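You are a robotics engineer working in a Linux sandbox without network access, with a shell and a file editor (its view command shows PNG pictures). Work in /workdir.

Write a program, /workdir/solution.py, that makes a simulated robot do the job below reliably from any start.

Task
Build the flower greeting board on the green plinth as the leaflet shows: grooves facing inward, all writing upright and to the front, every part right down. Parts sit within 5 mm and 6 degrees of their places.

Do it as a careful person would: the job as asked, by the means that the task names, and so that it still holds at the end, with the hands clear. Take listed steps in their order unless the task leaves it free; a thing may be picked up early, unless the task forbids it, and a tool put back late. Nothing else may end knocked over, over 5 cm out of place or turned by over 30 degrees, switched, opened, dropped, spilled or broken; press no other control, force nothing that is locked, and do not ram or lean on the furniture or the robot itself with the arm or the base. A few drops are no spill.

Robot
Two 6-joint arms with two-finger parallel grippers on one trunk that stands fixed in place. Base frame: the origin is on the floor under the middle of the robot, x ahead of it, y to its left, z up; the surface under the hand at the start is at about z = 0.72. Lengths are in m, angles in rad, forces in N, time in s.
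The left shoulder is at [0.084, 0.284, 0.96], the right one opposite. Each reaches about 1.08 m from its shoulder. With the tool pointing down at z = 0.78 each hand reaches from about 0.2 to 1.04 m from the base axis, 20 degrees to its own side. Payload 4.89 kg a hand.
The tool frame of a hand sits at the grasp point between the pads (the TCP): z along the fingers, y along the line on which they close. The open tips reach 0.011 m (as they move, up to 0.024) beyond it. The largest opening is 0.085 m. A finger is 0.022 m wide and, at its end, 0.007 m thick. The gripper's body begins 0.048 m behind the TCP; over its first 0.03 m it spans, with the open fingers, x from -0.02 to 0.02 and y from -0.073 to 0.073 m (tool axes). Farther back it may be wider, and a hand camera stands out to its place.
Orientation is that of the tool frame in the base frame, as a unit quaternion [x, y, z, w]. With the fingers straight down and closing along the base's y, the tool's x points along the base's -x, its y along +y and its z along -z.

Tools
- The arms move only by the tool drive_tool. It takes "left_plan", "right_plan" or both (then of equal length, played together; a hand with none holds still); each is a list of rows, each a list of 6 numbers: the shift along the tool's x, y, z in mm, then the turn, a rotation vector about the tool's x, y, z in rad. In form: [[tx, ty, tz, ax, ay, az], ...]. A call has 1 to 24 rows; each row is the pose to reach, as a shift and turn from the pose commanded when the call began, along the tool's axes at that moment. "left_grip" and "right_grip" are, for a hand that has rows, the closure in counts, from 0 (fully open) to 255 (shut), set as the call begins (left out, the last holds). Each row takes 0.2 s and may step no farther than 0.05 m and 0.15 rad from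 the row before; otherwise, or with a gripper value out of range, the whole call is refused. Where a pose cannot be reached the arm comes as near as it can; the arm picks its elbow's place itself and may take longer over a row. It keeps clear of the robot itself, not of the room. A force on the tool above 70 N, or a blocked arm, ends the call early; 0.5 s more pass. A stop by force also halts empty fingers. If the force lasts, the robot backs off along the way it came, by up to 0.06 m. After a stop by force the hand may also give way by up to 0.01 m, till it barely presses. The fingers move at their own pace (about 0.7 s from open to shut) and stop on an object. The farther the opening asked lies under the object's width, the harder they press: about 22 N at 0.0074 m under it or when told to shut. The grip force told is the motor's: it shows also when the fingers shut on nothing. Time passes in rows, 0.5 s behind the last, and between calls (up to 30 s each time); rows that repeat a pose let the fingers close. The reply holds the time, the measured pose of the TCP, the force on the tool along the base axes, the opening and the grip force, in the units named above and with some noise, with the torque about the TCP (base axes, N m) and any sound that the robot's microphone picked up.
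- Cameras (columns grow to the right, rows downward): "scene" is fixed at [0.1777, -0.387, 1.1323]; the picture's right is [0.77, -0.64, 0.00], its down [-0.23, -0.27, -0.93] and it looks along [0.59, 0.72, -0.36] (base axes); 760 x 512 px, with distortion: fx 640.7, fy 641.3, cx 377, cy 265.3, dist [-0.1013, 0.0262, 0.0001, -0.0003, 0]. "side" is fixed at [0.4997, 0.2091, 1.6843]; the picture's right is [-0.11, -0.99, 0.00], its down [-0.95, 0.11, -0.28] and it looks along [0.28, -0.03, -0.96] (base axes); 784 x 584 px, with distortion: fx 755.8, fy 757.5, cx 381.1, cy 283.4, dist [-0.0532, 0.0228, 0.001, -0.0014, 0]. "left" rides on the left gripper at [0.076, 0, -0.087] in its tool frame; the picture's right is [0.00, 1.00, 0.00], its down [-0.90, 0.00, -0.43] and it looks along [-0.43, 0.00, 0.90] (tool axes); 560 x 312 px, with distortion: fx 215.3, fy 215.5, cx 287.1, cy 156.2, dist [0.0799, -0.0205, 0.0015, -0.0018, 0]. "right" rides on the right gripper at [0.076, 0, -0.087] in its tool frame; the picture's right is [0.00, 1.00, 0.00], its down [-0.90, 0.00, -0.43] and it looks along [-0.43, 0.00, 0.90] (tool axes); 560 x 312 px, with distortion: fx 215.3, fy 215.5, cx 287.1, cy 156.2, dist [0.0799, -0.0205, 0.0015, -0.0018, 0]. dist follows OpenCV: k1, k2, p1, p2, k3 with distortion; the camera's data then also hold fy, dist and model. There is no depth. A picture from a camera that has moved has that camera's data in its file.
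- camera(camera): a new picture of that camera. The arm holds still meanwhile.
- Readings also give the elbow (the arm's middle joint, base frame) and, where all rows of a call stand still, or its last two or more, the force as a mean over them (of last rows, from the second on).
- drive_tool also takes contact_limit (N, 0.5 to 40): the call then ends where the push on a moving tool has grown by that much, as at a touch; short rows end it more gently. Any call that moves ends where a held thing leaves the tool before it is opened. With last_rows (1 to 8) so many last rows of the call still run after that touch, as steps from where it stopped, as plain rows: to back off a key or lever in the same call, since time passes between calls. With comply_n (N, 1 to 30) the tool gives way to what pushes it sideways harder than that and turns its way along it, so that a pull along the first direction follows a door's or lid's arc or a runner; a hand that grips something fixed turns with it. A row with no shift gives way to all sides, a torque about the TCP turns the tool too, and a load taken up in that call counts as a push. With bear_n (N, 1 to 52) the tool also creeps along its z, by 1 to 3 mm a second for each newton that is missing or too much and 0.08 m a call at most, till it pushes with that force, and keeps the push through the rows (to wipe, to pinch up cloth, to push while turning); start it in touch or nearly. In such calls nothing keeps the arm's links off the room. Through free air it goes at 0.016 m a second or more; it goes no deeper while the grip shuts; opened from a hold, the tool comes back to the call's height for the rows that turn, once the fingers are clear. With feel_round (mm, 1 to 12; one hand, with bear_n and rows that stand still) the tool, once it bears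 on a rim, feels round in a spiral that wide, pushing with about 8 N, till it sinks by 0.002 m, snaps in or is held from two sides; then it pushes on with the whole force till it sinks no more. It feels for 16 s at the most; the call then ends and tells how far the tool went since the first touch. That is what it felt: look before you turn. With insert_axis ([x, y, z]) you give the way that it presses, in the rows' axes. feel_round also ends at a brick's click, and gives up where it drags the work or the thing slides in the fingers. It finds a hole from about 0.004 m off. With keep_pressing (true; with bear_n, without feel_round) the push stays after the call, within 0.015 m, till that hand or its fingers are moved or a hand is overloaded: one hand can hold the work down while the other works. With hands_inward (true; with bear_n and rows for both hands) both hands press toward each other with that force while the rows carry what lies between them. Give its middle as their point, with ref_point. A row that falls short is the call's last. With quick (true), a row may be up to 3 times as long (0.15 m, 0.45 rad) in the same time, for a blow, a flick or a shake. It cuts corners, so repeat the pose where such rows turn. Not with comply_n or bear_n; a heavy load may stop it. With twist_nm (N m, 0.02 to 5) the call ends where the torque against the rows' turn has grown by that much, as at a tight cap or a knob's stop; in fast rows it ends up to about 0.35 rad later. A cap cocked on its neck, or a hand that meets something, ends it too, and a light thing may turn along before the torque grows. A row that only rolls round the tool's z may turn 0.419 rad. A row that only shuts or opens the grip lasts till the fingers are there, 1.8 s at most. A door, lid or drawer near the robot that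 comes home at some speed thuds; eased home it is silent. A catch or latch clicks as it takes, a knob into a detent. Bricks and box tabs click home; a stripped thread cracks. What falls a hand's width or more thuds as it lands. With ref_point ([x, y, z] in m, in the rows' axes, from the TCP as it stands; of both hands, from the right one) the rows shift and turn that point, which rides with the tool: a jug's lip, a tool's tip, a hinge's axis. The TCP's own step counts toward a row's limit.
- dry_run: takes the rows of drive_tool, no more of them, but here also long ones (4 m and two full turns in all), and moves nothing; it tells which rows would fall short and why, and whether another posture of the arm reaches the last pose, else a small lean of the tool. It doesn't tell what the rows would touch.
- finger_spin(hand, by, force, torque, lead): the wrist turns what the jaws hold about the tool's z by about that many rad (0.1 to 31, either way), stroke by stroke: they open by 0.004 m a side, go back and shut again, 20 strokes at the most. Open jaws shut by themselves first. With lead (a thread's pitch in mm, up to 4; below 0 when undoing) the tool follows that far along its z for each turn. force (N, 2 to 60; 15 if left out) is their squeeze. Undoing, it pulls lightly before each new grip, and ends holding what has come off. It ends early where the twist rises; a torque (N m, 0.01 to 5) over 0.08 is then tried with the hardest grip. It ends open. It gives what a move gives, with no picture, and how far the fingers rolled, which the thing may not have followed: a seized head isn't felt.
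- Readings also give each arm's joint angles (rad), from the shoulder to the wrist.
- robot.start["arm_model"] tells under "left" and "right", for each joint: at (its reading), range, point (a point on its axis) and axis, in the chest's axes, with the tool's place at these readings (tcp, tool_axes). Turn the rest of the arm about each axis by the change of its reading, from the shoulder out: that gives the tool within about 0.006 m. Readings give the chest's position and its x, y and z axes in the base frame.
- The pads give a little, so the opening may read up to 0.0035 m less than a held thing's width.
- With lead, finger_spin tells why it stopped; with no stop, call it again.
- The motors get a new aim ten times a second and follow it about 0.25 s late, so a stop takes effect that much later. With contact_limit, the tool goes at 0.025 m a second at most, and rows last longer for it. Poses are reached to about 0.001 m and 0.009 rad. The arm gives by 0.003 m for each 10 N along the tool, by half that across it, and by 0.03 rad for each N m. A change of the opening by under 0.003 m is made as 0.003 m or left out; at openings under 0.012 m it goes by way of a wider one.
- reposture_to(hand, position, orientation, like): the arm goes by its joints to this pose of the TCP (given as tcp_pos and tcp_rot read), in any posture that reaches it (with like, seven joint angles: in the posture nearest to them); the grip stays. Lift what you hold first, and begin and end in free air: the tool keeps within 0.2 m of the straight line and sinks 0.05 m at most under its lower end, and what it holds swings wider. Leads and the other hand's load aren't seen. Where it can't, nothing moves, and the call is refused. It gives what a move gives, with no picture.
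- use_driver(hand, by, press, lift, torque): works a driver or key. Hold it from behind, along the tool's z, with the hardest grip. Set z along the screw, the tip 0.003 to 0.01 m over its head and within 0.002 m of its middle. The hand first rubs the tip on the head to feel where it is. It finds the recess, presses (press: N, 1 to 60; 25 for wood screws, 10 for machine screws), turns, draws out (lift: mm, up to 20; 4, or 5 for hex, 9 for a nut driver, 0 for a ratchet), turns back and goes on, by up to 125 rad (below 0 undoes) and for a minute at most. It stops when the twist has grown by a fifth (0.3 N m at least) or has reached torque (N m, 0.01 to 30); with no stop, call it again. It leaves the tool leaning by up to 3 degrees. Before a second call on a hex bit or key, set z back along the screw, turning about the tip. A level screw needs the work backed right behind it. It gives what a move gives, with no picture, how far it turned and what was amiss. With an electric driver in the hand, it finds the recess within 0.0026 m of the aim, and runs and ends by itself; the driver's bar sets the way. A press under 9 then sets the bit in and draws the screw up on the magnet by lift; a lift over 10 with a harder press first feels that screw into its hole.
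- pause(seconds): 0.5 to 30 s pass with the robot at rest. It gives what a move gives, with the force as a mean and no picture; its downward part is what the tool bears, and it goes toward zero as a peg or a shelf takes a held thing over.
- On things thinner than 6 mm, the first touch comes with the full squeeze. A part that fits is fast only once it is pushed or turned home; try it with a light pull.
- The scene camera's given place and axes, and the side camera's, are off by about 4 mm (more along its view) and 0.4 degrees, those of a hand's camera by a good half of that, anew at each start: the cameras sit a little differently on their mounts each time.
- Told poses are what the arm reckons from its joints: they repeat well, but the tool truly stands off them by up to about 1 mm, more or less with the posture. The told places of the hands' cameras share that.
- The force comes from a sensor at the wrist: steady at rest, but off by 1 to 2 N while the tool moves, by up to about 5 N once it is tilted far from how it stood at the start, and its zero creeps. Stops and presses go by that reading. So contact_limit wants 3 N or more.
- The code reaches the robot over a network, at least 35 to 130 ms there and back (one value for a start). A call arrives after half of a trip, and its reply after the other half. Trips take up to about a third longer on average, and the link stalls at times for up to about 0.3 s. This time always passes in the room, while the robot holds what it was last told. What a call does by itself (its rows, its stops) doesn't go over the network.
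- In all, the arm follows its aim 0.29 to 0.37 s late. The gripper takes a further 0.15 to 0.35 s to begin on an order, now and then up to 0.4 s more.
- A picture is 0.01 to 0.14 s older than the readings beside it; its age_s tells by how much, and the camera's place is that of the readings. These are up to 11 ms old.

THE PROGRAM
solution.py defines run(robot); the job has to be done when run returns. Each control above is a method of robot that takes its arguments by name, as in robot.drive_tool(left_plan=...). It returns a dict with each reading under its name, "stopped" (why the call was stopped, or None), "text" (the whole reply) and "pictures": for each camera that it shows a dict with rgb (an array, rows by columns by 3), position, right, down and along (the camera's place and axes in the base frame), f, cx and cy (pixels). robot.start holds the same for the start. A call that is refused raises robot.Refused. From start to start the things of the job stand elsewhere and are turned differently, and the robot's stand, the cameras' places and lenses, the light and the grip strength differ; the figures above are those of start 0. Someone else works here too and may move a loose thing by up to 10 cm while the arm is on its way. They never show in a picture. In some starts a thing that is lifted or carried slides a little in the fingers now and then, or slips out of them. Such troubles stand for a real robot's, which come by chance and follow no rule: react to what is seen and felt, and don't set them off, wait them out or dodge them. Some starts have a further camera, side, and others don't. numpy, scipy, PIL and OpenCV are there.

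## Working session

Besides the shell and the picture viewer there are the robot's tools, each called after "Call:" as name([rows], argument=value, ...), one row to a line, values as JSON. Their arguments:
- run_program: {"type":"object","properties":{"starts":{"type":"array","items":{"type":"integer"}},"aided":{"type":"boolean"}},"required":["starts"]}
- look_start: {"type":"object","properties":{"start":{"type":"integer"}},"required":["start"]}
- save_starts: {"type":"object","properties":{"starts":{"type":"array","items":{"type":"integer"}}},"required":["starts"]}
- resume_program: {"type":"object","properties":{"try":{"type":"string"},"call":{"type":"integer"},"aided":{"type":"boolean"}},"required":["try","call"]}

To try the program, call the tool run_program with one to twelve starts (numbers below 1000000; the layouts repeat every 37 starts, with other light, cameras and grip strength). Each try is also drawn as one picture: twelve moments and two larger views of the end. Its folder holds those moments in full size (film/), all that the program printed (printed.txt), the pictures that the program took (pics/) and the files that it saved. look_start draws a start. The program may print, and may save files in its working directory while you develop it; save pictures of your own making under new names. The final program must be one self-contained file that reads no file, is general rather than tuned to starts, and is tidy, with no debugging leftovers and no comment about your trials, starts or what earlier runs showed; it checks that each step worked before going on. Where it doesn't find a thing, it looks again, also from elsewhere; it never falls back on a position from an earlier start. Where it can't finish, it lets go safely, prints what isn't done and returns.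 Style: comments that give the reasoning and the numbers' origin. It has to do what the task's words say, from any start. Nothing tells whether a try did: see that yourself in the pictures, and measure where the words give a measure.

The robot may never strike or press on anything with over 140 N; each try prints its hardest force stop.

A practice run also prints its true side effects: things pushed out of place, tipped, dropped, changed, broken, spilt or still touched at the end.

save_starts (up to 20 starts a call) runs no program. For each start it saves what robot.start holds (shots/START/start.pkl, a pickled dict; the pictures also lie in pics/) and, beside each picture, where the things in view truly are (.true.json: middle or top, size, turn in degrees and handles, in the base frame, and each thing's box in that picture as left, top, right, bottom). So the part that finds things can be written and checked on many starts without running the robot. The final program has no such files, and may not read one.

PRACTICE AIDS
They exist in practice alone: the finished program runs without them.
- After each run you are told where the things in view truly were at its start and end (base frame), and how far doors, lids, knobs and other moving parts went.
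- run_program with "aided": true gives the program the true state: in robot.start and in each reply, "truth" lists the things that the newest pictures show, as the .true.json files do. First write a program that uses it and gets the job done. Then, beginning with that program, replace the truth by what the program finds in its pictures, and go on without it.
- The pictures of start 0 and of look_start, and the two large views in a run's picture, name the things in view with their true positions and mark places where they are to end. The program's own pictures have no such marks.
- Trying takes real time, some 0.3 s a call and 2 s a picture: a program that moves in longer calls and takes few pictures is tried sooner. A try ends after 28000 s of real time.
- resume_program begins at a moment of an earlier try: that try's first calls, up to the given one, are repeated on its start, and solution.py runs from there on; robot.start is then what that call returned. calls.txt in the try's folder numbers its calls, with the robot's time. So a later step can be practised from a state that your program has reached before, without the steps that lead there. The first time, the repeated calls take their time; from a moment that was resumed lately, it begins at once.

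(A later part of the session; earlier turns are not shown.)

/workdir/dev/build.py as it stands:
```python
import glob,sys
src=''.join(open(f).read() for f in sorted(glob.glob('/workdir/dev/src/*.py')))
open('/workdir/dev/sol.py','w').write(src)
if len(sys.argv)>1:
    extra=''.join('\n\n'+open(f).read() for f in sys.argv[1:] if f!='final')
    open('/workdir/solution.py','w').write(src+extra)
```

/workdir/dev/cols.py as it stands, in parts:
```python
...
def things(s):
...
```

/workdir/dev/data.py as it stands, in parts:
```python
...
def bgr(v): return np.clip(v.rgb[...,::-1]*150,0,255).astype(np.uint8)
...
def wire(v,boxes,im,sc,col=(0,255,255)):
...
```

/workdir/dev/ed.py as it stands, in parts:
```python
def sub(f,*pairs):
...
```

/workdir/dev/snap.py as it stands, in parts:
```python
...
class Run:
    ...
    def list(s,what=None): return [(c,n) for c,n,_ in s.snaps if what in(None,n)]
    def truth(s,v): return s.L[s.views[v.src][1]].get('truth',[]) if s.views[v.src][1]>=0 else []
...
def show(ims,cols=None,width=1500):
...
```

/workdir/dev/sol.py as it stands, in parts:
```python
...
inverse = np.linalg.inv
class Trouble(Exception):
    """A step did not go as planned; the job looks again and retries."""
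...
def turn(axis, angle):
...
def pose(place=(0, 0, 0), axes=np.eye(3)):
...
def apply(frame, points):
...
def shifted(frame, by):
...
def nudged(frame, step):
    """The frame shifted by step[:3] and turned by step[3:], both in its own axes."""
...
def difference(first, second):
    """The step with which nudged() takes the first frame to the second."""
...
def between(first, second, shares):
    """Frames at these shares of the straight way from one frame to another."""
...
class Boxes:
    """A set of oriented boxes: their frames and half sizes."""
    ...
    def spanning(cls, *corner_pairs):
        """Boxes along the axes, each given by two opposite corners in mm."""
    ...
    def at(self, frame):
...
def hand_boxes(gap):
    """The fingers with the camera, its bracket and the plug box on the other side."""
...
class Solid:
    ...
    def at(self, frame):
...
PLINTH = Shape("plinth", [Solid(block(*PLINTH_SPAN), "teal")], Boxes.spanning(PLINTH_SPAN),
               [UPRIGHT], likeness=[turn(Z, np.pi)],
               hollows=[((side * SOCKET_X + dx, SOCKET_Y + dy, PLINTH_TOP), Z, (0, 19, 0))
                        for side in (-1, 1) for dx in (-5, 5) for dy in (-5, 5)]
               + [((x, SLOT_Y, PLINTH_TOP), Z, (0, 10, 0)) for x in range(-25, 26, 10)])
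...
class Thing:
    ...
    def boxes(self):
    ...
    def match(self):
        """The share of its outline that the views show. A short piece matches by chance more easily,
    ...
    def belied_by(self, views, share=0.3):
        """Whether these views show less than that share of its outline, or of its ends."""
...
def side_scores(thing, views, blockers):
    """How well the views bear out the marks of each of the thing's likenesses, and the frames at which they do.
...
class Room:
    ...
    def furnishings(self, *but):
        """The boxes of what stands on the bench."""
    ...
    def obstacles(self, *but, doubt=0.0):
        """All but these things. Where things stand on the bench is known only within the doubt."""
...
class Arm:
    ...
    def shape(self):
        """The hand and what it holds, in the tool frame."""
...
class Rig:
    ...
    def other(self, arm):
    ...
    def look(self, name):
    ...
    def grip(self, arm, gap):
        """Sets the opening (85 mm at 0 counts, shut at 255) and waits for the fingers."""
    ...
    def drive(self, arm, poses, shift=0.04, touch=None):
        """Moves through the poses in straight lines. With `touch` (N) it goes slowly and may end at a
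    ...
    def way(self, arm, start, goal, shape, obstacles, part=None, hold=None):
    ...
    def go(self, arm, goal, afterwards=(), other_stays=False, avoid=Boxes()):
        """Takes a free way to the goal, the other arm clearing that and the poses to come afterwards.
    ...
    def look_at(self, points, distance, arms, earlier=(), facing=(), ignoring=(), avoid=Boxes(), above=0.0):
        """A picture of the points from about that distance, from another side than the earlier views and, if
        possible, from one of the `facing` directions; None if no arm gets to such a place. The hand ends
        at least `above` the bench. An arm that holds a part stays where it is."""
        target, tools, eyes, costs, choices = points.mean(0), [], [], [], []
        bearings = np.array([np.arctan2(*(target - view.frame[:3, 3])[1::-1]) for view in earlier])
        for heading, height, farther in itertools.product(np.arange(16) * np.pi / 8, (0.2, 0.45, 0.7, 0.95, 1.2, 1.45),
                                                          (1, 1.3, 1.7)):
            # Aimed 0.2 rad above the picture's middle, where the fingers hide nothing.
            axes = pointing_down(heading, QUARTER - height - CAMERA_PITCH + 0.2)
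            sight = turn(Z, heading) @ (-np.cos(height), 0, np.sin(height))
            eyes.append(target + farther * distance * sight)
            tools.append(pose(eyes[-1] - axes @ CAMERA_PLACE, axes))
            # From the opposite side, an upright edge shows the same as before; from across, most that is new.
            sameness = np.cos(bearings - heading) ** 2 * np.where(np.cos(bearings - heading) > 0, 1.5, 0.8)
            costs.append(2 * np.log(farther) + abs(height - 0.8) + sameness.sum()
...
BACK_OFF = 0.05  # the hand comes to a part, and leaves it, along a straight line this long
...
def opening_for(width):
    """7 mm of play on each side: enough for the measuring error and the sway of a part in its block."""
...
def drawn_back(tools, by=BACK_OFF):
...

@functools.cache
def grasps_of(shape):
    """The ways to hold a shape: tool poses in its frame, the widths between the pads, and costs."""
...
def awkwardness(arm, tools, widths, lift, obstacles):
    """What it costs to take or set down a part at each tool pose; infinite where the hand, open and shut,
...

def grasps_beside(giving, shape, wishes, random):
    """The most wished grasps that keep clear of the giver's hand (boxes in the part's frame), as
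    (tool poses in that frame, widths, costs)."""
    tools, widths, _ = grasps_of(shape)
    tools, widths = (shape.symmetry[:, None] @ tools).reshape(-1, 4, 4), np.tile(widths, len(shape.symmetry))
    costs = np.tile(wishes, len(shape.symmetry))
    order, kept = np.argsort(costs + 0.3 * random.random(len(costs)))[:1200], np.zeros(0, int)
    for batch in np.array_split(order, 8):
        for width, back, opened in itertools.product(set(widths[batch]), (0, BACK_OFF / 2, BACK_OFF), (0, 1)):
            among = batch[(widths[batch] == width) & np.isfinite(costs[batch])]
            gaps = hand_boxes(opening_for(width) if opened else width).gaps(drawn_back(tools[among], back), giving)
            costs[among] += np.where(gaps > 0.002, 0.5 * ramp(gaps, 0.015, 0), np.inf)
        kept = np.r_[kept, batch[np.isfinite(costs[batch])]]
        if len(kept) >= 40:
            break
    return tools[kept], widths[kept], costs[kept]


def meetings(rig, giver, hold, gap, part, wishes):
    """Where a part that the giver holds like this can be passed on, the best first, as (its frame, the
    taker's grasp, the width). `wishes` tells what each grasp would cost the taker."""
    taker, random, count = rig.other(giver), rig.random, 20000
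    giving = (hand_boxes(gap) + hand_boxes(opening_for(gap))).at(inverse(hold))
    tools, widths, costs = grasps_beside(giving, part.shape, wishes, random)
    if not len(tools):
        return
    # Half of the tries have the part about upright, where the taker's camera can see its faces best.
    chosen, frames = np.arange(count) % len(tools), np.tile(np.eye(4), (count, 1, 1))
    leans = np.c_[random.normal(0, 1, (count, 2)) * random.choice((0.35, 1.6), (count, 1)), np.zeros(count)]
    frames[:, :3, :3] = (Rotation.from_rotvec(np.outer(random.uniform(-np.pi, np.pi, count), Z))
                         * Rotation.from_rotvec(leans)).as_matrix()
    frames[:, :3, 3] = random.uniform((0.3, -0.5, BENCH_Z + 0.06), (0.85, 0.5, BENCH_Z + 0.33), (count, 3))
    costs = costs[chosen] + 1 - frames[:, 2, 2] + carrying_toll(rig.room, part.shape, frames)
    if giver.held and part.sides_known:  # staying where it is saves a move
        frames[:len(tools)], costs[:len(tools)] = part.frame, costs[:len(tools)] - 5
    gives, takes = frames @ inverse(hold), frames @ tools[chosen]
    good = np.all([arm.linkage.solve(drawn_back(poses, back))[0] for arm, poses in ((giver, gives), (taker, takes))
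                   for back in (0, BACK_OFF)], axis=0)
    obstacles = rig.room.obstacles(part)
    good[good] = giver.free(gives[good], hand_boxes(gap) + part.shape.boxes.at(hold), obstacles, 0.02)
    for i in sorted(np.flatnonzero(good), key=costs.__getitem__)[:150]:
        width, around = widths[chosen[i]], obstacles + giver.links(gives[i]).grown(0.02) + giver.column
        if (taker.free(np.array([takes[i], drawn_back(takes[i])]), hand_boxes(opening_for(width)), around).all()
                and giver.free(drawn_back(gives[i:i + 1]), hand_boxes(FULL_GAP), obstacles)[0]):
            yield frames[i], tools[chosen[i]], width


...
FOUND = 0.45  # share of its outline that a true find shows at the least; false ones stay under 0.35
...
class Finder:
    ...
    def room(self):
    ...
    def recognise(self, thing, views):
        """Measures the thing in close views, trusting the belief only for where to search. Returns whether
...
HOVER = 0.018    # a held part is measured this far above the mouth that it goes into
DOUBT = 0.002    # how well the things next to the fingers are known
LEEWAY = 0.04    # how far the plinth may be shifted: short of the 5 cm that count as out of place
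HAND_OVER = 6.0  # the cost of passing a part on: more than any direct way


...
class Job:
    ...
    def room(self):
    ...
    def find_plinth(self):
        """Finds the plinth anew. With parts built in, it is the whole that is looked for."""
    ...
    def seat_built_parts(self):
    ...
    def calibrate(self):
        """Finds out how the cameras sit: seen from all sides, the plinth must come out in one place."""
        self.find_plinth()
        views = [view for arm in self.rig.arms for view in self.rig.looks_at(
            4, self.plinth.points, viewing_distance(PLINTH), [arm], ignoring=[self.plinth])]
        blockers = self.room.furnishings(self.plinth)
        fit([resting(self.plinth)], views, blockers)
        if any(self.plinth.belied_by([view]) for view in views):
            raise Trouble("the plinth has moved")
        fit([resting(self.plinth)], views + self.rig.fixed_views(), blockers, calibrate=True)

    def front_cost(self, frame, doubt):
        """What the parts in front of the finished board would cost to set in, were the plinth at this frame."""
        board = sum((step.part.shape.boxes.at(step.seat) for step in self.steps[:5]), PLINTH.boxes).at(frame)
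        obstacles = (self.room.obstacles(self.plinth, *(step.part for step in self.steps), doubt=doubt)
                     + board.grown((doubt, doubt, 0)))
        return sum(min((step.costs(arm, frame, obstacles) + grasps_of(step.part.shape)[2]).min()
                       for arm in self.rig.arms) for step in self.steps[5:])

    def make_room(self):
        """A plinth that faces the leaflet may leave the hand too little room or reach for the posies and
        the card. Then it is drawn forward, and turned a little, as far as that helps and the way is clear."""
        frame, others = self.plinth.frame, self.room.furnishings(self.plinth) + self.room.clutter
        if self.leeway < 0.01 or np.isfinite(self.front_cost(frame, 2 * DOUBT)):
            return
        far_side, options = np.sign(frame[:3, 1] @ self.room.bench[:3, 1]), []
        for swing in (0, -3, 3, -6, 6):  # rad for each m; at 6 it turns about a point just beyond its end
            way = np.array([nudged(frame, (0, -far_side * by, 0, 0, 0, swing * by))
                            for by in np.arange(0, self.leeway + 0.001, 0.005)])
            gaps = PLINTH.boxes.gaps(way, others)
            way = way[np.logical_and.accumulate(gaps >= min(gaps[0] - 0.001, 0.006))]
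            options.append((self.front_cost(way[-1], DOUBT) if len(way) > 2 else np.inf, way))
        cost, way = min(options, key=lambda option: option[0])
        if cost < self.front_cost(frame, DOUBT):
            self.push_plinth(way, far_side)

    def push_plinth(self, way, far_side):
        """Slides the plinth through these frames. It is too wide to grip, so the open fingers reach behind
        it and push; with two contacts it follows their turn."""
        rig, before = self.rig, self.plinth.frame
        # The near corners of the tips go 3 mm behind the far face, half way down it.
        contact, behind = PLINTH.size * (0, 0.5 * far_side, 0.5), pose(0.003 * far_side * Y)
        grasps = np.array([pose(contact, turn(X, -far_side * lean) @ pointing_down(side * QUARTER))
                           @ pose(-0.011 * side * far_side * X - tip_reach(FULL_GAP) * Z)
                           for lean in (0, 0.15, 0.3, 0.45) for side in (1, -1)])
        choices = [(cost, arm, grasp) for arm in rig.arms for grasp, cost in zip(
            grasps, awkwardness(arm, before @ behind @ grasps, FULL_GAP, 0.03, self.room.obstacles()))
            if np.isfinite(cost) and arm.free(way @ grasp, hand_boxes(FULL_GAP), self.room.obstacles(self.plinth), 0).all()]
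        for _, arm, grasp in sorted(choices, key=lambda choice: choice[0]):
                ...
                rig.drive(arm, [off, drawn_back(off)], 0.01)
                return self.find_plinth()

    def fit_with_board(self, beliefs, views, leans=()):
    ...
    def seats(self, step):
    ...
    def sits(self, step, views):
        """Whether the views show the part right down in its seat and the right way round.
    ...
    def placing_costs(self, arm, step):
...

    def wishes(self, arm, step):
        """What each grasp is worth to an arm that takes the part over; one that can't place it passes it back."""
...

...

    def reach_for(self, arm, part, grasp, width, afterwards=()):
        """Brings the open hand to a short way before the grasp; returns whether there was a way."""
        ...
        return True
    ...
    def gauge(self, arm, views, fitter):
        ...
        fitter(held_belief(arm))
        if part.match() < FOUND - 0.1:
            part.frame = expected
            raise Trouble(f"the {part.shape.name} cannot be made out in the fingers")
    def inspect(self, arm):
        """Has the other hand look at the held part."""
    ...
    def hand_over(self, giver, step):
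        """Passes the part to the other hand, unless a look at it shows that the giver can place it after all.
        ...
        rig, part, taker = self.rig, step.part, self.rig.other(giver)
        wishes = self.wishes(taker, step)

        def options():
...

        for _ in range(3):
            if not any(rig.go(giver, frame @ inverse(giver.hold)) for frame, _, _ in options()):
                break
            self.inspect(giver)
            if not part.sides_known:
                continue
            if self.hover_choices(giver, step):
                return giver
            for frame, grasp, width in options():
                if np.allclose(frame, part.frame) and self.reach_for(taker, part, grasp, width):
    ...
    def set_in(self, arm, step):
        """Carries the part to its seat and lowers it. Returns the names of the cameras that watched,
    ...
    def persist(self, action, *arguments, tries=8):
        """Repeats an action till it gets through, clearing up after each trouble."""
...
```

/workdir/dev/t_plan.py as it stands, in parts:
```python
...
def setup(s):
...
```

```bash
cd /workdir/dev; cat ed.py; python - <<'E'
from ed import *
between('90_job','    def wishes(self, arm, step):','    def reach_for(','''    def plans(self, giver, step, hand_overs):
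        """What the other arm may aim at in taking the part over, if it is to be placed after so many
        hand-overs; each as (the costs of its grasps, the room that it is to leave free on the part)."""
        tools, widths, own_costs = grasps_of(step.part.shape)
        if hand_overs > 2:  # any change of hold may open a way
            return [(own_costs + self.rig.random.random(len(tools)), Boxes())]
        costs = self.placing_costs(giver if hand_overs == 2 else self.rig.other(giver), step).min(0) + own_costs
        plans = [(costs, Boxes())] if hand_overs == 1 and np.isfinite(costs).any() else []
        while hand_overs == 2 and np.isfinite(costs).any() and len(plans) < 4:
            i = costs.argmin()
            way_in = [drawn_back(tools[i], back) for back in (0, BACK_OFF / 2, BACK_OFF)]
            plans.append((own_costs, sum((hand_boxes(opening_for(widths[i])).at(tool) for tool in way_in), Boxes())))
            costs[alike(tools, tools[i], 2)] = np.inf
        return plans

    def pick_choices(self, step, lift):
        """Grasps with which the part can be lifted and then placed or passed on: those that need the
        fewest hand-overs first, and of these the cheapest."""
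        rig, part = self.rig, step.part
        tools, widths, own_costs = grasps_of(part.shape)
        grasps = part.shape.symmetry[:, None] @ tools
        placing = np.array([self.placing_costs(arm, step) for arm in rig.arms])
        if not np.isfinite(placing).any():
            raise Trouble(f"no hand has room to set the {step.name} in")
        picking = own_costs + [awkwardness(arm, part.frame @ grasps, widths, lift, self.room.obstacles(part, doubt=DOUBT))
                               for arm in rig.arms]
        for hand_overs in range(0 if part.sides_known else 1, 4):
            plans = [hand_overs and self.plans(arm, step, hand_overs) for arm in rig.arms]
            costs = picking + (1.0 if hand_overs else 0.1) * rig.random.random(picking.shape)
            costs += [[[0 if each else np.inf]] for each in plans] if hand_overs else placing.min(1, keepdims=True)
            for _ in range(10 if hand_overs else 25):
                if not np.isfinite(costs).any():
                    break
                a, s, i = np.unravel_index(costs.argmin(), costs.shape)
                arm, grasp, width, hold = rig.arms[a], grasps[s, i], widths[i], inverse(grasps[s, i])
                costs[a, alike(grasps, grasp)] = np.inf  # should this one fail, so would those
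                if hand_overs:
                    goal = next((frame @ grasp for plan in plans[a]
                                 for frame, _, _ in meetings(rig, arm, hold, width, part, *plan)), None)
                else:
                    goal = shifted(self.seats(step)[placing[a, :, i].argmin()] @ tools[i], (step.depth + HOVER) * Z)
                carried = hand_boxes(width) + part.shape.boxes.at(hold)
                if goal is not None and rig.way(arm, shifted(part.frame @ grasp, lift * Z), goal, carried,
                                                self.room.obstacles(part), part, hold):
                    yield arm, grasp, width

''')
between('90_job','        wishes = self.wishes(taker, step)\n','            self.inspect(giver)','''        plans = [plan for hand_overs in (1, 2, 3) for plan in self.plans(giver, step, hand_overs)]

        def options():
            for plan in plans:
                found = list(itertools.islice(meetings(rig, giver, giver.hold, giver.gap, part, *plan), 6))
                yield from found

        for _ in range(3):
            if not any(rig.go(giver, frame @ inverse(giver.hold)) for frame, _, _ in options()):
                break
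''')
sub('90_job','''            for plan in plans:
                found = list(itertools.islice(meetings(rig, giver, giver.hold, giver.gap, part, *plan), 6))
                yield from found
''','''            """A few meetings for the first plan that has any."""
            return next(filter(None, (list(itertools.islice(meetings(rig, giver, giver.hold, giver.gap, part, *plan), 6))
                                      for plan in plans)), [])
''','''HAND_OVER = 6.0  # the cost of passing a part on: more than any direct way
''','',
'''        for _ in range(3):
            watchers = part.sides_known and self.set_in(arm, step)
            if watchers:
                if not self.sits(step, [self.rig.look(name) for name in watchers]):
                    raise Trouble(f"the {step.name} does not seem to sit right")
                return
            arm = self.hand_over(arm, step)
        raise Trouble(f"no hold suits the {step.name}")
''','''        for hand_overs in itertools.count():
            watchers = part.sides_known and self.set_in(arm, step)
            if watchers:
                break
            if hand_overs == 3:
                raise Trouble(f"no hold suits the {step.name}")
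            arm = self.hand_over(arm, step)
        if not self.sits(step, [self.rig.look(name) for name in watchers]):
            raise Trouble(f"the {step.name} does not seem to sit right")
''','''        if part.match() < FOUND - 0.1:
''','''        if part.belied_by(views, 0.4):
''')
sub('80_grasp','''@functools.cache
def grasps_of''','''def alike(grasps, grasp, leniency=1):
    """Which of the grasps are within about 12 degrees and 20 mm of this one, times the leniency."""
    change = grasps - grasp
    return ((np.linalg.norm(change[..., :3, :3], axis=(-2, -1)) < 0.3 * leniency)
            & (np.linalg.norm(change[..., :3, 3], axis=-1) < 0.02 * leniency))


@functools.cache
def grasps_of''',
'''def grasps_beside(giving, shape, wishes, random):
    """The most wished grasps that keep clear of the giver's hand (boxes in the part's frame), as
    (tool poses in that frame, widths, costs)."""''','''def grasps_beside(giving, spared, shape, wishes, random):
    """The most wished grasps whose way in keeps clear of the giver's hand, and which leave the spared room
    free (both as boxes in the part's frame), as (tool poses in that frame, widths, costs)."""''',
'''drawn_back(tools[among], back), giving)
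''','''drawn_back(tools[among], back),
                                                                             giving if back else giving + spared)
''','''def meetings(rig, giver, hold, gap, part, wishes):''','''def meetings(rig, giver, hold, gap, part, wishes, spared):''',
'grasps_beside(giving, part.shape, wishes, random)','grasps_beside(giving, spared, part.shape, wishes, random)',
'''random.random(len(costs)))[:1200], np.zeros(0, int)
    for batch in np.array_split(order, 8):''','''random.random(len(costs))), np.zeros(0, int)
    for batch in np.array_split(order, 1 + len(order) // 200):''')
E
python build.py; python - <<'E'
import sol as S
for sh in (S.POST,S.RED_PANEL,S.CARD,S.CROWN,S.POSY): print(sh.name,len(S.grasps_of(sh)[0]),len(sh.symmetry))
E
cat fake.py; grep -n -A32 "def gaps" src/10_base.py
```

```text
def sub(f,*pairs):
    p='/workdir/dev/src/'+f+'.py' if '/' not in f else f; s=open(p).read()
    for a,b in zip(pairs[::2],pairs[1::2]):
        assert s.count(a)==1,(f,s.count(a),a[:70]); s=s.replace(a,b)
    open(p,'w').write(s)
def between(f,start,end,new):
    p='/workdir/dev/src/'+f+'.py'; s=open(p).read(); a=s.index(start); b=s.index(end,a+1) if end else len(s)
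    open(p,'w').write(s[:a]+new+s[b:])
post 1236 2
red panel 2042 1
name card 4466 1
crown 496 2
posy 408 16
from data import *
class Fake:
    """kinematic stand-in: follows rows, returns start pictures"""
    class Refused(Exception): pass
    def __init__(s,n):
        s.start=pickle.load(open(f'/workdir/shots/{n}/start.pkl','rb')); s.r={k:v for k,v in s.start.items() if k!='pictures'}; s.r['stopped']=None; s.rows=0
    def drive_tool(s,**k):
        for h in S.HANDS:
            if h+'_plan' in k:
                rows=np.array(k[h+'_plan'])*[.001,.001,.001,1,1,1]; assert len(rows)<=24; T=toolof(s.r,h); prev=T; s.rows+=len(rows)
                for r in rows:
                    n=S.nudged(T,r); d,a=S.apart(prev,n); assert d<=.05 and a<=.15,(d,a); prev=n
                s.r[h+'_tcp_pos']=list(prev[:3,3]); s.r[h+'_tcp_rot']=list(Rot.from_matrix(prev[:3,:3]).as_quat())
                if h+'_grip' in k: s.r[h+'_finger_gap']=.085*(1-k[h+'_grip']/255)
        return dict(s.r)
    def camera(s,camera):
        p=dict(s.start['pictures'][camera])
        if camera in S.HANDS:
            T=toolof(s.r,camera); M=S.inverse(toolof(s.start,camera))
            p['position']=S.apply(T@M,p['position'])
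            for k in('right','down','along'): p[k]=(T@M)[:3,:3]@p[k]
        return {'pictures':{camera:p}}
154:    def gaps(self, frames, others):
155-        """For each frame: how far these boxes, carried by it, stay from the others.
156-
157-        The widest gap along the 15 separating axes of a pair, which never overstates the distance.
158-        Pairs that are far apart anyway are left out, so gaps are told up to 0.03 m only.
159-        """
160-        if len(frames) > 100:  # in portions, to spare memory
161-            return np.concatenate([self.gaps(half, others) for half in np.array_split(frames, 2)])
162-        result = np.full(len(frames), 0.03)
163-        mine = frames[:, None] @ self.frames
164-        others = others.near(mine[..., :3, 3], np.linalg.norm(self.halves, axis=1).max() + 0.03)
165-        over = np.maximum(np.abs(others.local(mine[..., :3, 3])) - others.halves, 0)
166-        near = np.linalg.norm(over, axis=-1) - np.linalg.norm(self.halves, axis=1)[:, None] < 0.03
167-        n, i, j = np.nonzero(near)
168-        a, b = mine[n, i], others.frames[j]
169-        axes_a, axes_b = a[:, :3, :3].swapaxes(1, 2), b[:, :3, :3].swapaxes(1, 2)
170-        crossed = np.cross(axes_a[:, :, None], axes_b[:, None]).reshape(-1, 9, 3)
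171-        axes = np.concatenate([axes_a, axes_b, unit(crossed)], axis=1)
172-        gap = (np.abs(axes @ (a[:, :3, 3:] - b[:, :3, 3:]))
173-               - np.abs(axes @ a[:, :3, :3]) @ self.halves[i][..., None]
174-               - np.abs(axes @ b[:, :3, :3]) @ others.halves[j][..., None])[..., 0]
175-        gap[:, 6:][np.linalg.norm(crossed, axis=-1) < 1e-6] = -1
176-        np.minimum.at(result, n, gap.max(1))
177-        return result
178-
```

```bash
cd /workdir/dev; cat t_drop.py; python - <<'E'
from ed import *
between('90_job','    def make_room(self):','    def push_plinth(','''    def make_room(self):
        """A plinth that faces the leaflet may leave the hand too little room or reach for the posies and
        the card. Then it is drawn forward and turned, as far as that helps and the way is clear."""
        frame, others = self.plinth.frame, self.room.furnishings(self.plinth) + self.room.clutter
        far_side, ways = np.sign(frame[:3, 1] @ self.room.bench[:3, 1]), []
        for swing in (0, -3, 3, -6, 6, -9, 9):  # rad for each m; 9 makes 21 degrees, of the 30 allowed
            way = np.array([nudged(frame, (0, -far_side * by, 0, 0, 0, swing * by))
                            for by in np.arange(0, self.leeway + 0.001, 0.005)])
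            gaps = PLINTH.boxes.gaps(way, others)
            ways.append(way[np.logical_and.accumulate(gaps >= min(gaps[0] - 0.001, 0.006))])
        for room in (0.008, 0.005, DOUBT):  # to spare round the hand; as much as can be had
            if np.isfinite(self.front_cost(frame, room)):
                return
            costs = [self.front_cost(way[-1], room + 0.003) if len(way) > 2 else np.inf for way in ways]
            if any(self.push_plinth(ways[i], far_side) for i in np.argsort(costs) if np.isfinite(costs[i])):
                return

''')
sub('90_job','''        it and push; with two contacts it follows their turn."""''','''        it and push; with two contacts it follows their turn. Returns whether a hand got there."""''',
'''        # The near corners of the tips go 3 mm behind the far face, half way down it.
        contact, behind = PLINTH.size * (0, 0.5 * far_side, 0.5), pose(0.003 * far_side * Y)
''','''        # The near corners of the tips go 3 mm behind the far face, half way down it. The line of a push that
        # also turns it lies off its middle by the turn for each m, times its radius of gyration squared.
        change, behind = difference(before, way[-1]), pose(0.003 * far_side * Y)
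        contact = PLINTH.size * (0, 0.5 * far_side, 0.5) + change[5] / change[1] * 0.075 ** 2 * X
''','''                return self.find_plinth()
''','''                self.find_plinth()
                return True
        return False
''','''    def front_cost(self, frame, doubt):
        """What the parts in front of the finished board would cost to set in, were the plinth at this frame."""''','''    def front_cost(self, frame, doubt):
        """What the parts in front of the finished board would cost to set in, were the plinth at this frame
        and all things wider by the doubt."""''')
E
cat > t_sim.py <<'E'
"""t_sim.py plain STARTS | drop SEED N : the job's logic with perfect sight, on a kinematic robot"""
from t_plan import *
import types,io,contextlib
def stub(job):
    rig=job.rig; log=job.log=[]; no=lambda *a,**k:None
    S.fit=no; job.gauge=job.check_plinth=job.fit_with_board=job.measure_posts=job.find_plinth=no; job.sits=lambda st,v:np.linalg.norm(st.part.middle-S.apply(job.plinth.frame@st.seat,st.part.shape.middle))<.005
    job.finder.find=lambda t,**k:[]; job.finder.has_moved=lambda *a:False
    def tell(t,v,b): t.sides_known=True
    job.finder.tell_sides=tell
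    def look(name):
        arm=[a for a in rig.arms if a.name==name]
        return types.SimpleNamespace(frame=arm[0].tool@S.pose(S.CAMERA_PLACE) if arm else np.eye(4))
    rig.look=look
    def close_on(arm,part,grasp,width):
        tool=part.frame@grasp; rig.drive(arm,[S.drawn_back(tool),tool],.02); rig.grip(arm,width); arm.held=part
        log.append('%s%d/%d'%(arm.name[0],np.degrees(np.arccos(-tool[2,2].clip(-1,1))),width*1e3))
    job.close_on=close_on
    la=rig.look_at
    def look_at(*a,**k):
        r=la(*a,**k)
        if r is None: log.append('blind')
        return r
    rig.look_at=look_at
    sd=job.set_down
    def set_down(arm): log.append('SETDOWN'); raise RuntimeError
    job.set_down=set_down
def do(job,st):
    t0=time.process_time(); f=io.StringIO()
    try:
        with contextlib.redirect_stdout(f): job.persist(job.attempt,st,tries=4)
        ok=True
    except (S.Trouble,RuntimeError) as t: ok=False
    for a in job.rig.arms: a.held=None
    job.done.append(st); job.seat_built_parts()
    r='>'.join(job.log)+('' if ok else ' FAIL')+(' {%s}'%set(l.split(';')[0] for l in f.getvalue().splitlines()) if f.getvalue() else ''); job.log.clear()
    t=time.process_time()-t0
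    return r+('(%.0fs)'%t if t>25 else '')
if __name__=='__main__' and sys.argv[1]=='plain':
  for s in map(int,sys.argv[2:]):
    job=setup(s); stub(job); p=job.plinth.frame; out=[]
    for st in job.steps:
        if st.part in job.room.things: out.append(do(job,st))
        else: job.room.things.append(st.part); job.done.append(st); job.seat_built_parts(); out.append('-')
    if job.plinth.frame is not p: out.append('PUSHED%s'%(S.difference(p,job.plinth.frame)[[1,5]]*[1e3,57.3]).round())
    print(s,' '.join(out),flush=True)
E
python build.py; (python t_sim.py plain 23 35 0 5 > /tmp/a.txt 2>&1 &  python t_sim.py plain 29 1 2 3 > /tmp/b.txt 2>&1; wait); cat /tmp/a.txt /tmp/b.txt
```

```text
from t_plan import *
seed=int(sys.argv[1]); rng=np.random.default_rng(seed); t0=time.time()
for n in range(int(sys.argv[2])):
    s=int(rng.integers(37)); k=int(rng.choice(eval(sys.argv[3]) if len(sys.argv)>3 else range(8)))
    import io,contextlib
    with contextlib.redirect_stdout(io.StringIO()): job=setup(s)
    job.room.clutter=S.Boxes.spanning([(765,120,0),(950,250,100)]).at(job.room.bench)
    st=job.steps[k]; part=st.part
    if part not in job.room.things or s in(29,): continue
    for d in job.steps[:k]:
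        d.part.frame=job.plinth.frame@d.seat
        if d.part not in job.room.things: job.room.things.append(d.part)
    a,b=part.middle,(job.plinth.frame@st.seat)[:3,3]; others=job.room.furnishings(part)+job.room.clutter; sh=part.shape
    for _ in range(2000):
        R=S.turn(S.Z,rng.uniform(-np.pi,np.pi) if sh in(S.POST,S.POSY,S.CARD) else np.arctan2(*part.frame[1::-1,0])+rng.normal(0,.3)+np.pi*rng.integers(2))@sh.rests[rng.integers(2 if sh is S.POSY else 1,len(sh.rests))]
        p=a+(b-a)*rng.random()**2+rng.normal(0,.04,3); f=S.pose(p-R@sh.middle,R); f[2,3]=.72-(sh.corners@R[2]).min()
        if sh.boxes.gaps(f[None],others)[0]>0 and S.apply(S.inverse(job.room.bench),p)[:2].min()>.02: break
    else: continue
    part.frame=f; t=time.time(); lift=S.lift_for(part,job.room); c=first(job.pick_choices(st,lift)); why=''
    if c is None:
        tools,widths,own=S.grasps_of(sh); why=[int(np.isfinite(S.awkwardness(arm,f@sh.symmetry[:,None]@tools,widths,lift,ob)).sum()) for ob in(job.room.obstacles(part,doubt=S.DOUBT),job.room.top) for arm in job.rig.arms]
    print(s,st.name,'OK' if c else 'FAIL',why,(S.apply(S.inverse(job.room.bench),part.middle)*1e3).round(),'gap %.0f'%(1e3*sh.boxes.gaps(f[None],others)[0]),'%.0fs'%(time.time()-t),flush=True)
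23 r7/18 r0/18 r7/5 r0/5 r0/32 r29/34 r22/34 r11/64>l82/3>r97/64
35 r0/18 r0/18 r7/5 r0/5 r0/32 r29/34 r44/34 r11/64>l89/3>r60/64 PUSHED[35. -6.]
0 l0/18 l0/18 l7/5 l7/5 l0/32 l22/34>blind r22/34 r22/64>blind
5 l0/18 l14/18 l7/5 l7/5 l0/32 l22/34>blind r22/34 r22/64>blind
29 l7/18(31s) l0/18 l7/5 l7/5 l0/32 l29/34 l22/34 l22/64 PUSHED[ 40. -21.]
1 l0/18 r7/18 l7/5 l7/5 l0/32 l22/34 r22/34>blind r22/64>blind
2 l0/18 l0/18 l7/5 l7/5 l0/32 l22/34 l22/34 r22/64>blind
3 l0/18 r0/18 l7/5 l7/5 l0/32 r29/34>blind r22/34>blind r22/64>blind
```

```bash
cd /workdir/dev; grep -h -A7 "STEP name card\|STEP right posy" ../runs/017_start{3,20}/debug.txt ../runs/016_start8/debug.txt | grep gauge | cut -c1-150 | head; cat > /tmp/c4.py <<'E'
from t_sim import *
s=int(sys.argv[1]); job=setup(s); stub(job); rig=job.rig
for st in job.steps[:7]:
    if st.part not in job.room.things: job.room.things.append(st.part)
    job.done.append(st)
job.seat_built_parts()
go=rig.go
def g(arm,goal,*a,**k):
    r=go(arm,goal,*a,**k); print('go',arm.name,arm.tool[:3,3],goal[:3,3],goal[:3,2],r); return r
rig.go=g
print(do(job,job.steps[7]),job.plinth.frame[:3,3])
E
PYTHONPATH=.:$PYTHONPATH python /tmp/c4.py 0
```

```text
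 669 1250s  gauge 0.62 ri26/35 sc15/16 le15/19 e0/0 slid [0 0 0 6 2 -1] err[0.0 0.9 -0.2] yaw 113.9 tilt 0.4/0 | pl 0.79 e43/53
 782 1498s  gauge 0.60 le28/37 ri16/34 ri20/20 e5/12 slid [-0 -2 -1 -5 -2 -5] err[0.2 0.5 0.9] yaw -0.1 tilt 23.4/24 | pl 0.77 e48/59
 832 1633s  gauge 0.64 ri7/7 le12/18 le26/30 e0/0 slid [-1 0 1 1 6 -0] err[-0.1 1.1 -0.2] yaw -0.4 tilt 83.7/83 | pl 0.77 e48/59
 847 1671s  gauge 0.66 le36/38 ri13/15 e5/8 slid [-1 0 -0 13 -4 1] err[0.3 0.3 1.1] yaw 0.5 tilt 0.9/0 | pl 0.76 e52/64
 482  984s  gauge 0.61 ri28/39 sc17/18 e0/0 slid [1 0 0 -13 -8 -8] err[0.2 0.2 -0.3] yaw 142.8 tilt 0.9/0 | pl 0.77 e47/58
 542 1104s  gauge 0.56 ri33/34 sc4/16 e2/6 slid [-0 -0 1 9 4 3] err[-0.6 0.3 1.1] yaw -0.0 tilt 0.9/1 | pl 0.78 e49/56
 348  670s  gauge 0.62 ri31/46 sc16/17 le11/12 e0/0 slid [-1 -1 2 -30 32 -3] err[-0.2 -0.1 0.6] yaw 1.1 tilt 2.7/0 | pl 0.72 e32/34
 353  673s  gauge 0.66 ri34/46 sc16/17 le12/12 e0/0 slid [0 0 0 3 -7 13] err[-0.2 -0.0 0.9] yaw 2.4 tilt 0.5/2 | pl 0.73 e32/35
 390  740s  gauge 0.71 le34/36 sc7/7 ri15/17 e7/7 slid [0 -1 1 11 3 4] err[-1.2 -0.3 0.9] yaw 0.1 tilt 1.1/1 | pl 0.76 e55/63
l22/64 {{'go left [0.73 0.22 0.81] [0.73 0.22 0.81] [ 0.38  0.03 -0.92] True', 'go right [0.67 0.07 0.86] [0.67 0.07 0.86] [ 0.35  0.83 -0.43] True', 'go right [ 0.56 -0.21  1.14] [ 0.56 -0.21  1.14] [ 0.  0. -1.] True', 'go left [ 0.6  -0.05  0.81] [ 0.6  -0.06  0.81] [ 0.38  0.   -0.92] True'}} [0.76 0.22 0.72]
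```

```bash
cd /workdir/dev; cat > /tmp/c4.py <<'E'
from t_sim import *
s=int(sys.argv[1]); job=setup(s); stub(job); rig=job.rig
for st in job.steps[:7]: do(job,st)
go=rig.go
def g(arm,goal,*a,**k):
    t=arm.tool; r=go(arm,goal,*a,**k); print('go',arm.name,t[:3,3],goal[:3,3],goal[:3,2],r,file=sys.stderr); return r
rig.go=g
print(do(job,job.steps[7]),job.plinth.frame[:3,3])
E
PYTHONPATH=.:$PYTHONPATH python /tmp/c4.py 0 2>&1 &  PYTHONPATH=.:$PYTHONPATH python /tmp/c4.py 2 > /tmp/b.txt 2>&1; wait; cat /tmp/b.txt
```

```text
go right [0.72 0.13 0.82] [ 0.6  -0.06  0.81] [ 0.38  0.   -0.92] True
go left [0.69 0.25 0.89] [0.45 0.26 1.04] [ 0.  0. -1.] True
go right [ 0.62 -0.05  0.79] [0.73 0.22 0.81] [ 0.38  0.03 -0.92] True
r22/64>blind [0.76 0.22 0.72]
go right [0.82 0.   0.84] [ 0.6  -0.1   0.81] [ 0.38  0.   -0.92] True
go left [0.77 0.09 0.82] [0.59 0.31 1.14] [ 0.  0. -1.] True
go right [ 0.62 -0.11  0.79] [0.78 0.18 0.81] [ 0.38  0.01 -0.92] True
r22/64>blind [0.81 0.18 0.72]
```

```bash
cd /workdir/dev; python - <<'E'
from ed import *
sub('70_arm','(1, 1.3, 1.7)):','(1, 1.3, 1.7, 2.3)):')
E
python build.py; cat >> t_sim.py <<'E'
if __name__=='__main__' and sys.argv[1]=='drop':
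  seed=int(sys.argv[2])
  for n in range(int(sys.argv[3])):
    rng=np.random.default_rng(seed+n); s=int(rng.integers(37)); k=int(rng.choice(eval(sys.argv[4]) if len(sys.argv)>4 else range(8)))
    with contextlib.redirect_stdout(io.StringIO()): job=setup(s)
    job.room.clutter=S.Boxes.spanning([(765,120,0),(950,250,100)]).at(job.room.bench)
    st=job.steps[k]; part=st.part; stub(job)
    if part not in job.room.things: continue
    if s in(23,29,35): job.make_room(); job.log.clear()
    job.leeway=0; job.make_room=lambda:None
    for d in job.steps[:k]:
        job.done.append(d)
        if d.part not in job.room.things: job.room.things.append(d.part)
    job.seat_built_parts()
    a,b=part.middle,(job.plinth.frame@st.seat)[:3,3]; others=job.room.furnishings(part)+job.room.clutter; sh=part.shape
    for _ in range(2000):
        R=S.turn(S.Z,rng.uniform(-np.pi,np.pi) if sh in(S.POST,S.POSY,S.CARD) else np.arctan2(*part.frame[1::-1,0])+rng.normal(0,.3)+np.pi*rng.integers(2))@sh.rests[rng.integers(2 if sh is S.POSY else 1,min(len(sh.rests),3) if sh is not S.POSY else len(sh.rests))]
        p=a+(b-a)*rng.random()**2+rng.normal(0,.04,3); f=S.pose(p-R@sh.middle,R); f[2,3]=.72-(sh.corners@R[2]).min()
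        if sh.boxes.gaps(f[None],others)[0]>0 and S.apply(S.inverse(job.room.bench),p)[:2].min()>.02: break
    else: continue
    part.frame=f; where=(S.apply(S.inverse(job.room.bench),part.middle)*1e3).round()[:2]; gap=1e3*sh.boxes.gaps(f[None],others)[0]
    print(seed+n,s,st.name,where,'gap %.0f'%gap,do(job,st),flush=True)
E
(python t_sim.py plain 0 2 3 4 6 7 > /tmp/a.txt 2>&1 &  timeout 560 python t_sim.py drop 100 30 > /tmp/b.txt 2>&1; wait); cat /tmp/a.txt /tmp/b.txt
```

```text
0 l0/18 l0/18 l7/5 l0/5 l0/32 l22/34 r22/34 r22/64
2 l0/18 l0/18 l7/5 l7/5 l0/32 l22/34 r22/34 r22/64
3 l0/18 l0/18 l7/5 l7/5 l0/32 r22/34 r22/34 r22/64
4 l0/18 l7/18 l7/5 l0/5 l0/32 l22/34 l22/34 l26/64
6 l0/18 l0/18 l22/5 l7/5 l0/32 l22/34 l22/34 l26/64
7 l0/18 l0/18 l7/5 l7/5 l0/32 r30/34 r22/34 r22/64
100 28 right posy [542. 282.] gap 8 r21/34
101 11 name card [419.  95.] gap 30 r0/40>l0/64
102 16 right post [615. 230.] gap 7 r0/18>l53/18
104 26 right posy [321. 123.] gap 30 l13/34>r30/34
105 10 left posy [356.  30.] gap 30 l64/34
106 20 name card [469.  93.] gap 30 l0/40>r50/64
107 3 left posy [525. 314.] gap 24 r16/34>l69/34
108 0 right posy [482. 329.] gap 9 r25/34
109 20 crown [403.  65.] gap 2  FAIL {{'no hand can take the crown where it is'}}
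110 22 name card [529.  54.] gap 4 r0/64>l75/3>r67/64
111 17 right post [687. 250.] gap 21 r14/18
112 7 left post [509. 132.] gap 12  FAIL {{'no hand can take the post where it is'}}
113 10 left post [499. 198.] gap 2 r0/18>l81/18
114 5 left posy [326. 166.] gap 12 l21/34>r46/34
115 23 left posy [450. 256.] gap 13  FAIL {{'no hand can take the posy where it is'}}(30s)
116 8 right post [527. 250.] gap 1 r0/18>l90/18
117 4 name card [496.  87.] gap 7 l0/40>r45/64
118 14 name card [423.  53.] gap 30 l0/40>r49/64
119 15 name card [506.  56.] gap 19 r0/40>l0/64
120 12 right posy [492. 166.] gap 10 l27/34>r21/34
121 10 left posy [304. 107.] gap 30 r29/34
122 31 right posy [364.  96.] gap 30 l63/34
123 0 left posy [502. 286.] gap 11 r0/34>l95/34
124 32 right posy [363. 166.] gap 1 r46/34>blind
125 16 right posy [779.  20.] gap 30 l32/34
126 11 left post [518. 278.] gap 1 r7/18>l31/18
127 18 left post [574. 285.] gap 4 l45/18
128 26 left posy [481. 201.] gap 18 l7/34>r53/34
129 20 blue panel [ 88. 246.] gap 8 l7/66>r44/5
```

```bash
cd /workdir/dev; grep -n "set down" ../runs/019_start42/debug.txt; n=$(grep -n "set down" ../runs/019_start42/debug.txt | head -1 | cut -d: -f1); sed -n "$((n-1)),$((n+14))p" ../runs/019_start42/debug.txt | cut -c1-150; cat sh.py
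```

```text
69: 310  706s  set down
 308  702s   felt 4 short [-0.1 0.2 10.3] F [-0.4, 1.3, -0.6]
 310  706s  set down
 310  706s STEP red panel
 320  726s  posts ['[-100.3 20.3]', '[100.5 20.0]'] ['err[0.5 0.9 0.5] yaw', 'err[0.4 0.1 0.5] yaw'] pl 0.87
 327  740s  recognise red panel False 0.20 ri15/96 ri17/84 ri20/68 e1/32 err[-28.0 -14.2 31.5] yaw -0.1 tilt 0.4/90
 340  765s  recognise red panel False 0.20 le2/26 ri22/76 ri15/77 e5/25 err[-437.1 -131.2 38.4] yaw 54.3 tilt 1.5/90
 365  811s  overview 12
 372  834s  recognise red panel False 0.31 ri10/62 ri37/76 ri3/14 e7/30 err[-479.7 -524.3 39.5] yaw -112.1 tilt 3.7/90
 372  834s  ! find the red panel is nowhere to be seen
 373  838s STEP red panel
 382  852s  posts ['[-101.1 20.3]', '[99.7 20.2]'] ['err[0.7 1.0 0.5] yaw', 'err[0.5 0.4 0.5] yaw'] pl 0.88
 394  874s  recognise red panel False 0.35 ri38/120 ri54/125 ri37/106 e0/43 err[-397.0 -566.1 5.5] yaw -37.7 tilt 92.2/90
 419  923s  overview 12
 419  923s  ! find the red panel is nowhere to be seen
 419  923s STEP red panel
 428  946s  posts ['[-101.1 20.2]', '[99.8 20.3]'] ['err[0.7 1.0 0.5] yaw', 'err[0.5 0.2 0.5] yaw'] pl 0.89
# sh.py RUN cols scale call call ... : pictures by call number (nearest at or before)
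import sys,pickle,cv2,numpy as np
from mont import mont
L=pickle.load(open(f'/workdir/runs/{sys.argv[1]}/log.pkl','rb')); ims=[]
for a in sys.argv[4:]:
    lo,hi=(map(int,a.split('-')) if '-' in a else (int(a),int(a)))
    for l in L:
        if lo<=l['call']<=hi:
            n,p=list(l['pictures'].items())[0]; im=p['rgb'][...,::-1].copy(); sc=float(sys.argv[3])
            if n in('scene','side'): im=cv2.resize(im,(int(312*im.shape[1]/im.shape[0]),312),interpolation=cv2.INTER_AREA); im=cv2.copyMakeBorder(im,0,0,0,560-im.shape[1],0)
            im=cv2.resize(im,None,fx=sc,fy=sc); cv2.putText(im,f"{l['call']} {n}",(3,14),0,0.5,(0,255,255),1); ims.append(im)
mont(ims,int(sys.argv[2]),'/workdir/v.png')
```

```bash
cd /workdir/dev; python sh.py 019_start42 3 0.85 321-334; cat src/30_view.py | sed -n 1,75p
```

```text
# ---------------------------------------------------------------------------------------- pictures

WOOD_TINT = np.array([1.25, 1.0, 0.68])  # the bench top's colour in neutral light


def ramp(value, zero, one):
    return np.clip((value - zero) / (one - zero), 0, 1)


def colour_classes(rgb):
    """How surely each pixel has each colour, 0 to 255, for a picture scaled to the bench's tint.

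    The logarithms of red/green and green/blue hardly change with shading. Wood lies near the line
    yellowness = 1.8 * redness, from the lit top to its darkest sides; gold lies well above it.
    """
    red, green, blue = np.moveaxis(cv2.GaussianBlur(rgb, (0, 0), 0.6) + 0.04, -1, 0)
    redness, yellowness = np.log(red / green), np.log(green / blue)
    lit = ramp(np.maximum(red, np.maximum(green, blue)), 0.08, 0.16)
    golden = ramp(yellowness - 1.8 * redness, 0.2, 0.4)
    greenish = ramp(redness, 0.04, -0.08)
    glare = ramp(green, 0.8, 1.1) * ramp(redness, -0.15, -0.08)  # overexposed yellow loses its red
    # An upright white face takes on some of the bench's warmth, which itself is 0.58 by this sum.
    neutral = (ramp(abs(redness - 0.08), 0.19, 0.13) * ramp(abs(yellowness - 0.11), 0.2, 0.14)
               * ramp(redness + yellowness, 0.5, 0.43))
    classes = {
        "teal": (ramp(redness - 0.3 * np.maximum(yellowness - 0.25, 0), 0.04, -0.06)  # its sides look olive
                 * ramp(yellowness, 0, 0.1) * ramp(yellowness, 0.65, 0.52) * ramp(green, 1.3, 1)),
        "leaf": greenish * ramp(yellowness, 0.2, 0.35) * ramp(green, 1.2, 0.9),
        "gold": golden * ramp(yellowness, 0.22, 0.35) * np.maximum(1 - greenish, glare),
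        "amber": ramp(yellowness, 0.45, 0.6) * ramp(redness, 0.08, 0.15),
        "olive": ramp(green, 0.46, 0.36) * ramp(redness, 0.28, 0.2) * ramp(yellowness, 0.1, 0.2),
        "red": ramp(redness, 0.4, 0.6) * ramp(yellowness, 0.4, 0.25),
        "blue": ramp(yellowness, -0.05, -0.2) * ramp(redness, 0.25, 0.1),
        "pink": ramp(redness, 0.15, 0.28) * ramp(yellowness, 0.22, 0.12) * ramp(red, 0.35, 0.55),
        "white": neutral * ramp(green, 0.3, 0.5),
        "grey": neutral * ramp(green, 0.9, 0.7),
        "wood": ramp(redness, 0.1, 0.15) * ramp(redness, 0.55, 0.45) * ramp(yellowness, 0.2, 0.27) * (1 - golden),
    }
    classes["petal"] = np.minimum(classes["pink"] + 0.6 * classes["white"] + 0.5 * classes["leaf"], 1)
    return np.stack([(255 * classes[name] * lit).astype(np.uint8) for name in COLOURS], -1)


COLOURS = ("teal", "leaf", "gold", "red", "blue", "white", "grey", "wood", "petal", "amber", "olive")
# In shade, lit by the bench alone, these colours turn into others, too common to search by.
SHADES = {"gold": "amber", "teal": "olive", "leaf": "olive"}


class Camera:
    """What is learnt about one camera: its colour cast, and how it truly sits on its mount."""

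    def __init__(self, name):
        self.name, self.gain, self.wood_pixels = name, np.full(3, 1 / 150), 0
        self.error, self.rays = np.zeros(6), None
        # The robot's data: 4 mm and 0.4 degrees, more along the view; a hand's a good half of that.
        spread = np.array([0.004, 0.004, 0.008, 0.007, 0.007, 0.007]) * (0.6 if name in HANDS else 1)
        self.information = np.diag(spread ** -2)

    def balanced(self, rgb):
        """The picture scaled so that the bench has WOOD_TINT, judged from the best sight of it so far."""
        red, green, blue = np.moveaxis(rgb + 1, -1, 0)
        wood = (abs(red / green - 1.25) < 0.13) & (abs(blue / green - 0.74) < 0.12) & (green > 70)
        if wood.sum() > max(self.wood_pixels, 2000):
            self.wood_pixels, self.gain = wood.sum(), WOOD_TINT / np.median(rgb[wood], axis=0)
        return (rgb * self.gain).astype(np.float32)


class View:
    """One picture, with its colours sorted and the robot's own place in it worked out."""

    NUMBERS = itertools.count()

    def __init__(self, camera, picture, robot_boxes):
        self.camera, self.error, self.name = camera, np.zeros(6), (camera.name, next(self.NUMBERS))
```

View /workdir/v.png

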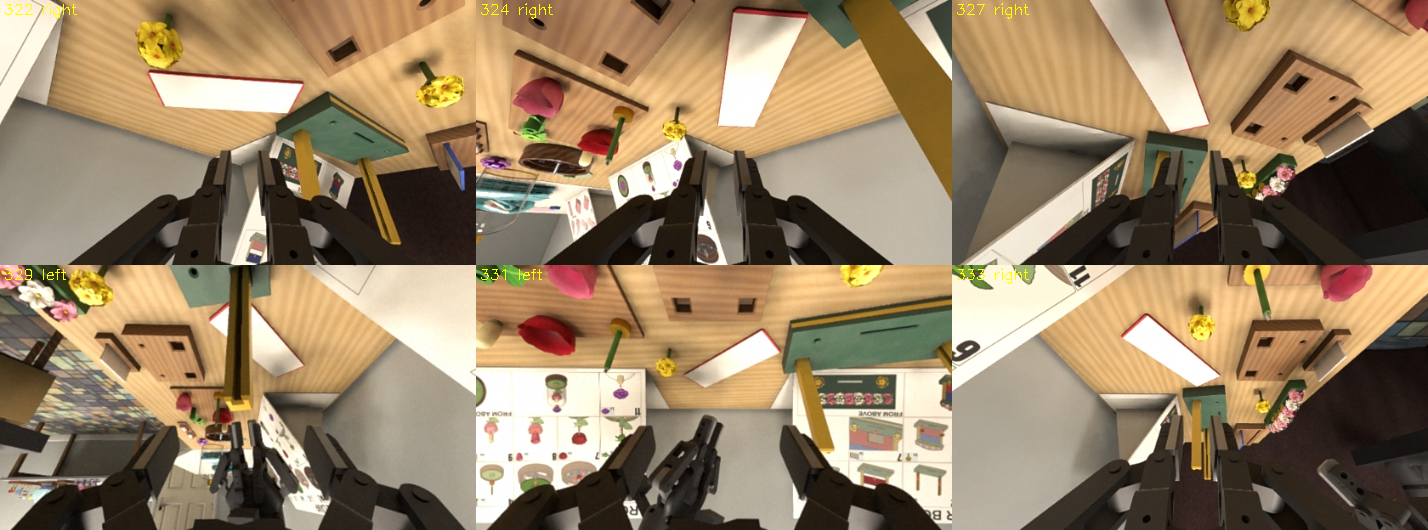

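```bash
cd /workdir/dev; grep -n '"grey"' src/*.py | cut -c1-170; sed -i 's/"grey": neutral \* ramp(green, 0.9, 0.7),/"pale": neutral,  # white, in light or shade/; s/"grey"/"pale"/g' src/*.py; python build.py; cat > t_rec.py <<'E'
"""t_rec.py RUN CALL... : redo recognise"""
from snap import *
def terr(R,v,thing):
    key={'red panel':'red lett','blue panel':'blue lett','name card':'card'}.get(thing.shape.name,thing.shape.name)
    T=[t for w in v for t in R.truth(w) if key in t['name']]
    if not T: return 'no truth'
    t=min(T,key=lambda t:np.linalg.norm(thing.middle-t['centre'])); A=thing.frame
    return 'err %s yaw %.1f tilt %.1f/%s'%((thing.middle-t['centre'])*1e3,(np.degrees(np.arctan2(A[1,0],A[0,0]))-t['yaw']+180)%360-180,np.degrees(np.arccos(A[2,2].clip(-1,1))),t.get('tilt'))
if __name__=='__main__':
    R=Run(sys.argv[1]); ims=[]
    for c in sys.argv[2:]:
        job,(thing,views)=R.at(int(c),'recognise'); [v.rgb for v in views]
        r=job.finder.recognise(thing,views); print(c,thing.shape.name,r,'%.2f'%thing.match(),terr(R,views,thing))
        if r and len(thing.shape.marks): print(S.side_scores(thing,views,job.room.furnishings(thing))[0])
        for v in views: im=bgr(v); wire(v,thing.boxes,im,1); ims.append(im)
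    show(ims,width=1700)
E
python t_rec.py 019_start42 327; python - <<'E'
from snap import *
for run in ('019_start42','019_start60','019_start66','019_start72'):
    R=Run(run); print(run,[(c) for c,n in R.list('recognise')][:14])
E
```

```text
src/30_view.py:38:        "grey": neutral * ramp(green, 0.9, 0.7),
src/30_view.py:45:COLOURS = ("teal", "leaf", "gold", "red", "blue", "white", "grey", "wood", "petal", "amber", "olive")
src/40_shapes.py:126:RED_PANEL, BLUE_PANEL = (flat_part(colour + " panel", (192, 5, PANEL_HEIGHT), (colour, "grey"), PANEL_GRIPS,
src/40_shapes.py:159:LEAFLET.colours |= {"grey", "petal"}
327 red panel True 0.94 err [ 1.55 -1.32  0.15] yaw 0.1 tilt 90.0/90
[-0.   -0.07 -0.   -0.09]
019_start42 [33, 61, 96, 138, 174, 327, 340, 372, 394, 441, 448, 475, 487]
019_start60 [68, 97, 129, 170, 302, 320, 336, 353, 370, 387, 403, 423]
019_start66 [33, 71, 78, 112, 156, 201, 245, 279, 312, 326, 371, 498, 556, 624]
019_start72 [38, 66, 101, 145, 190, 233, 266, 301, 337, 381, 442, 490, 551]
```

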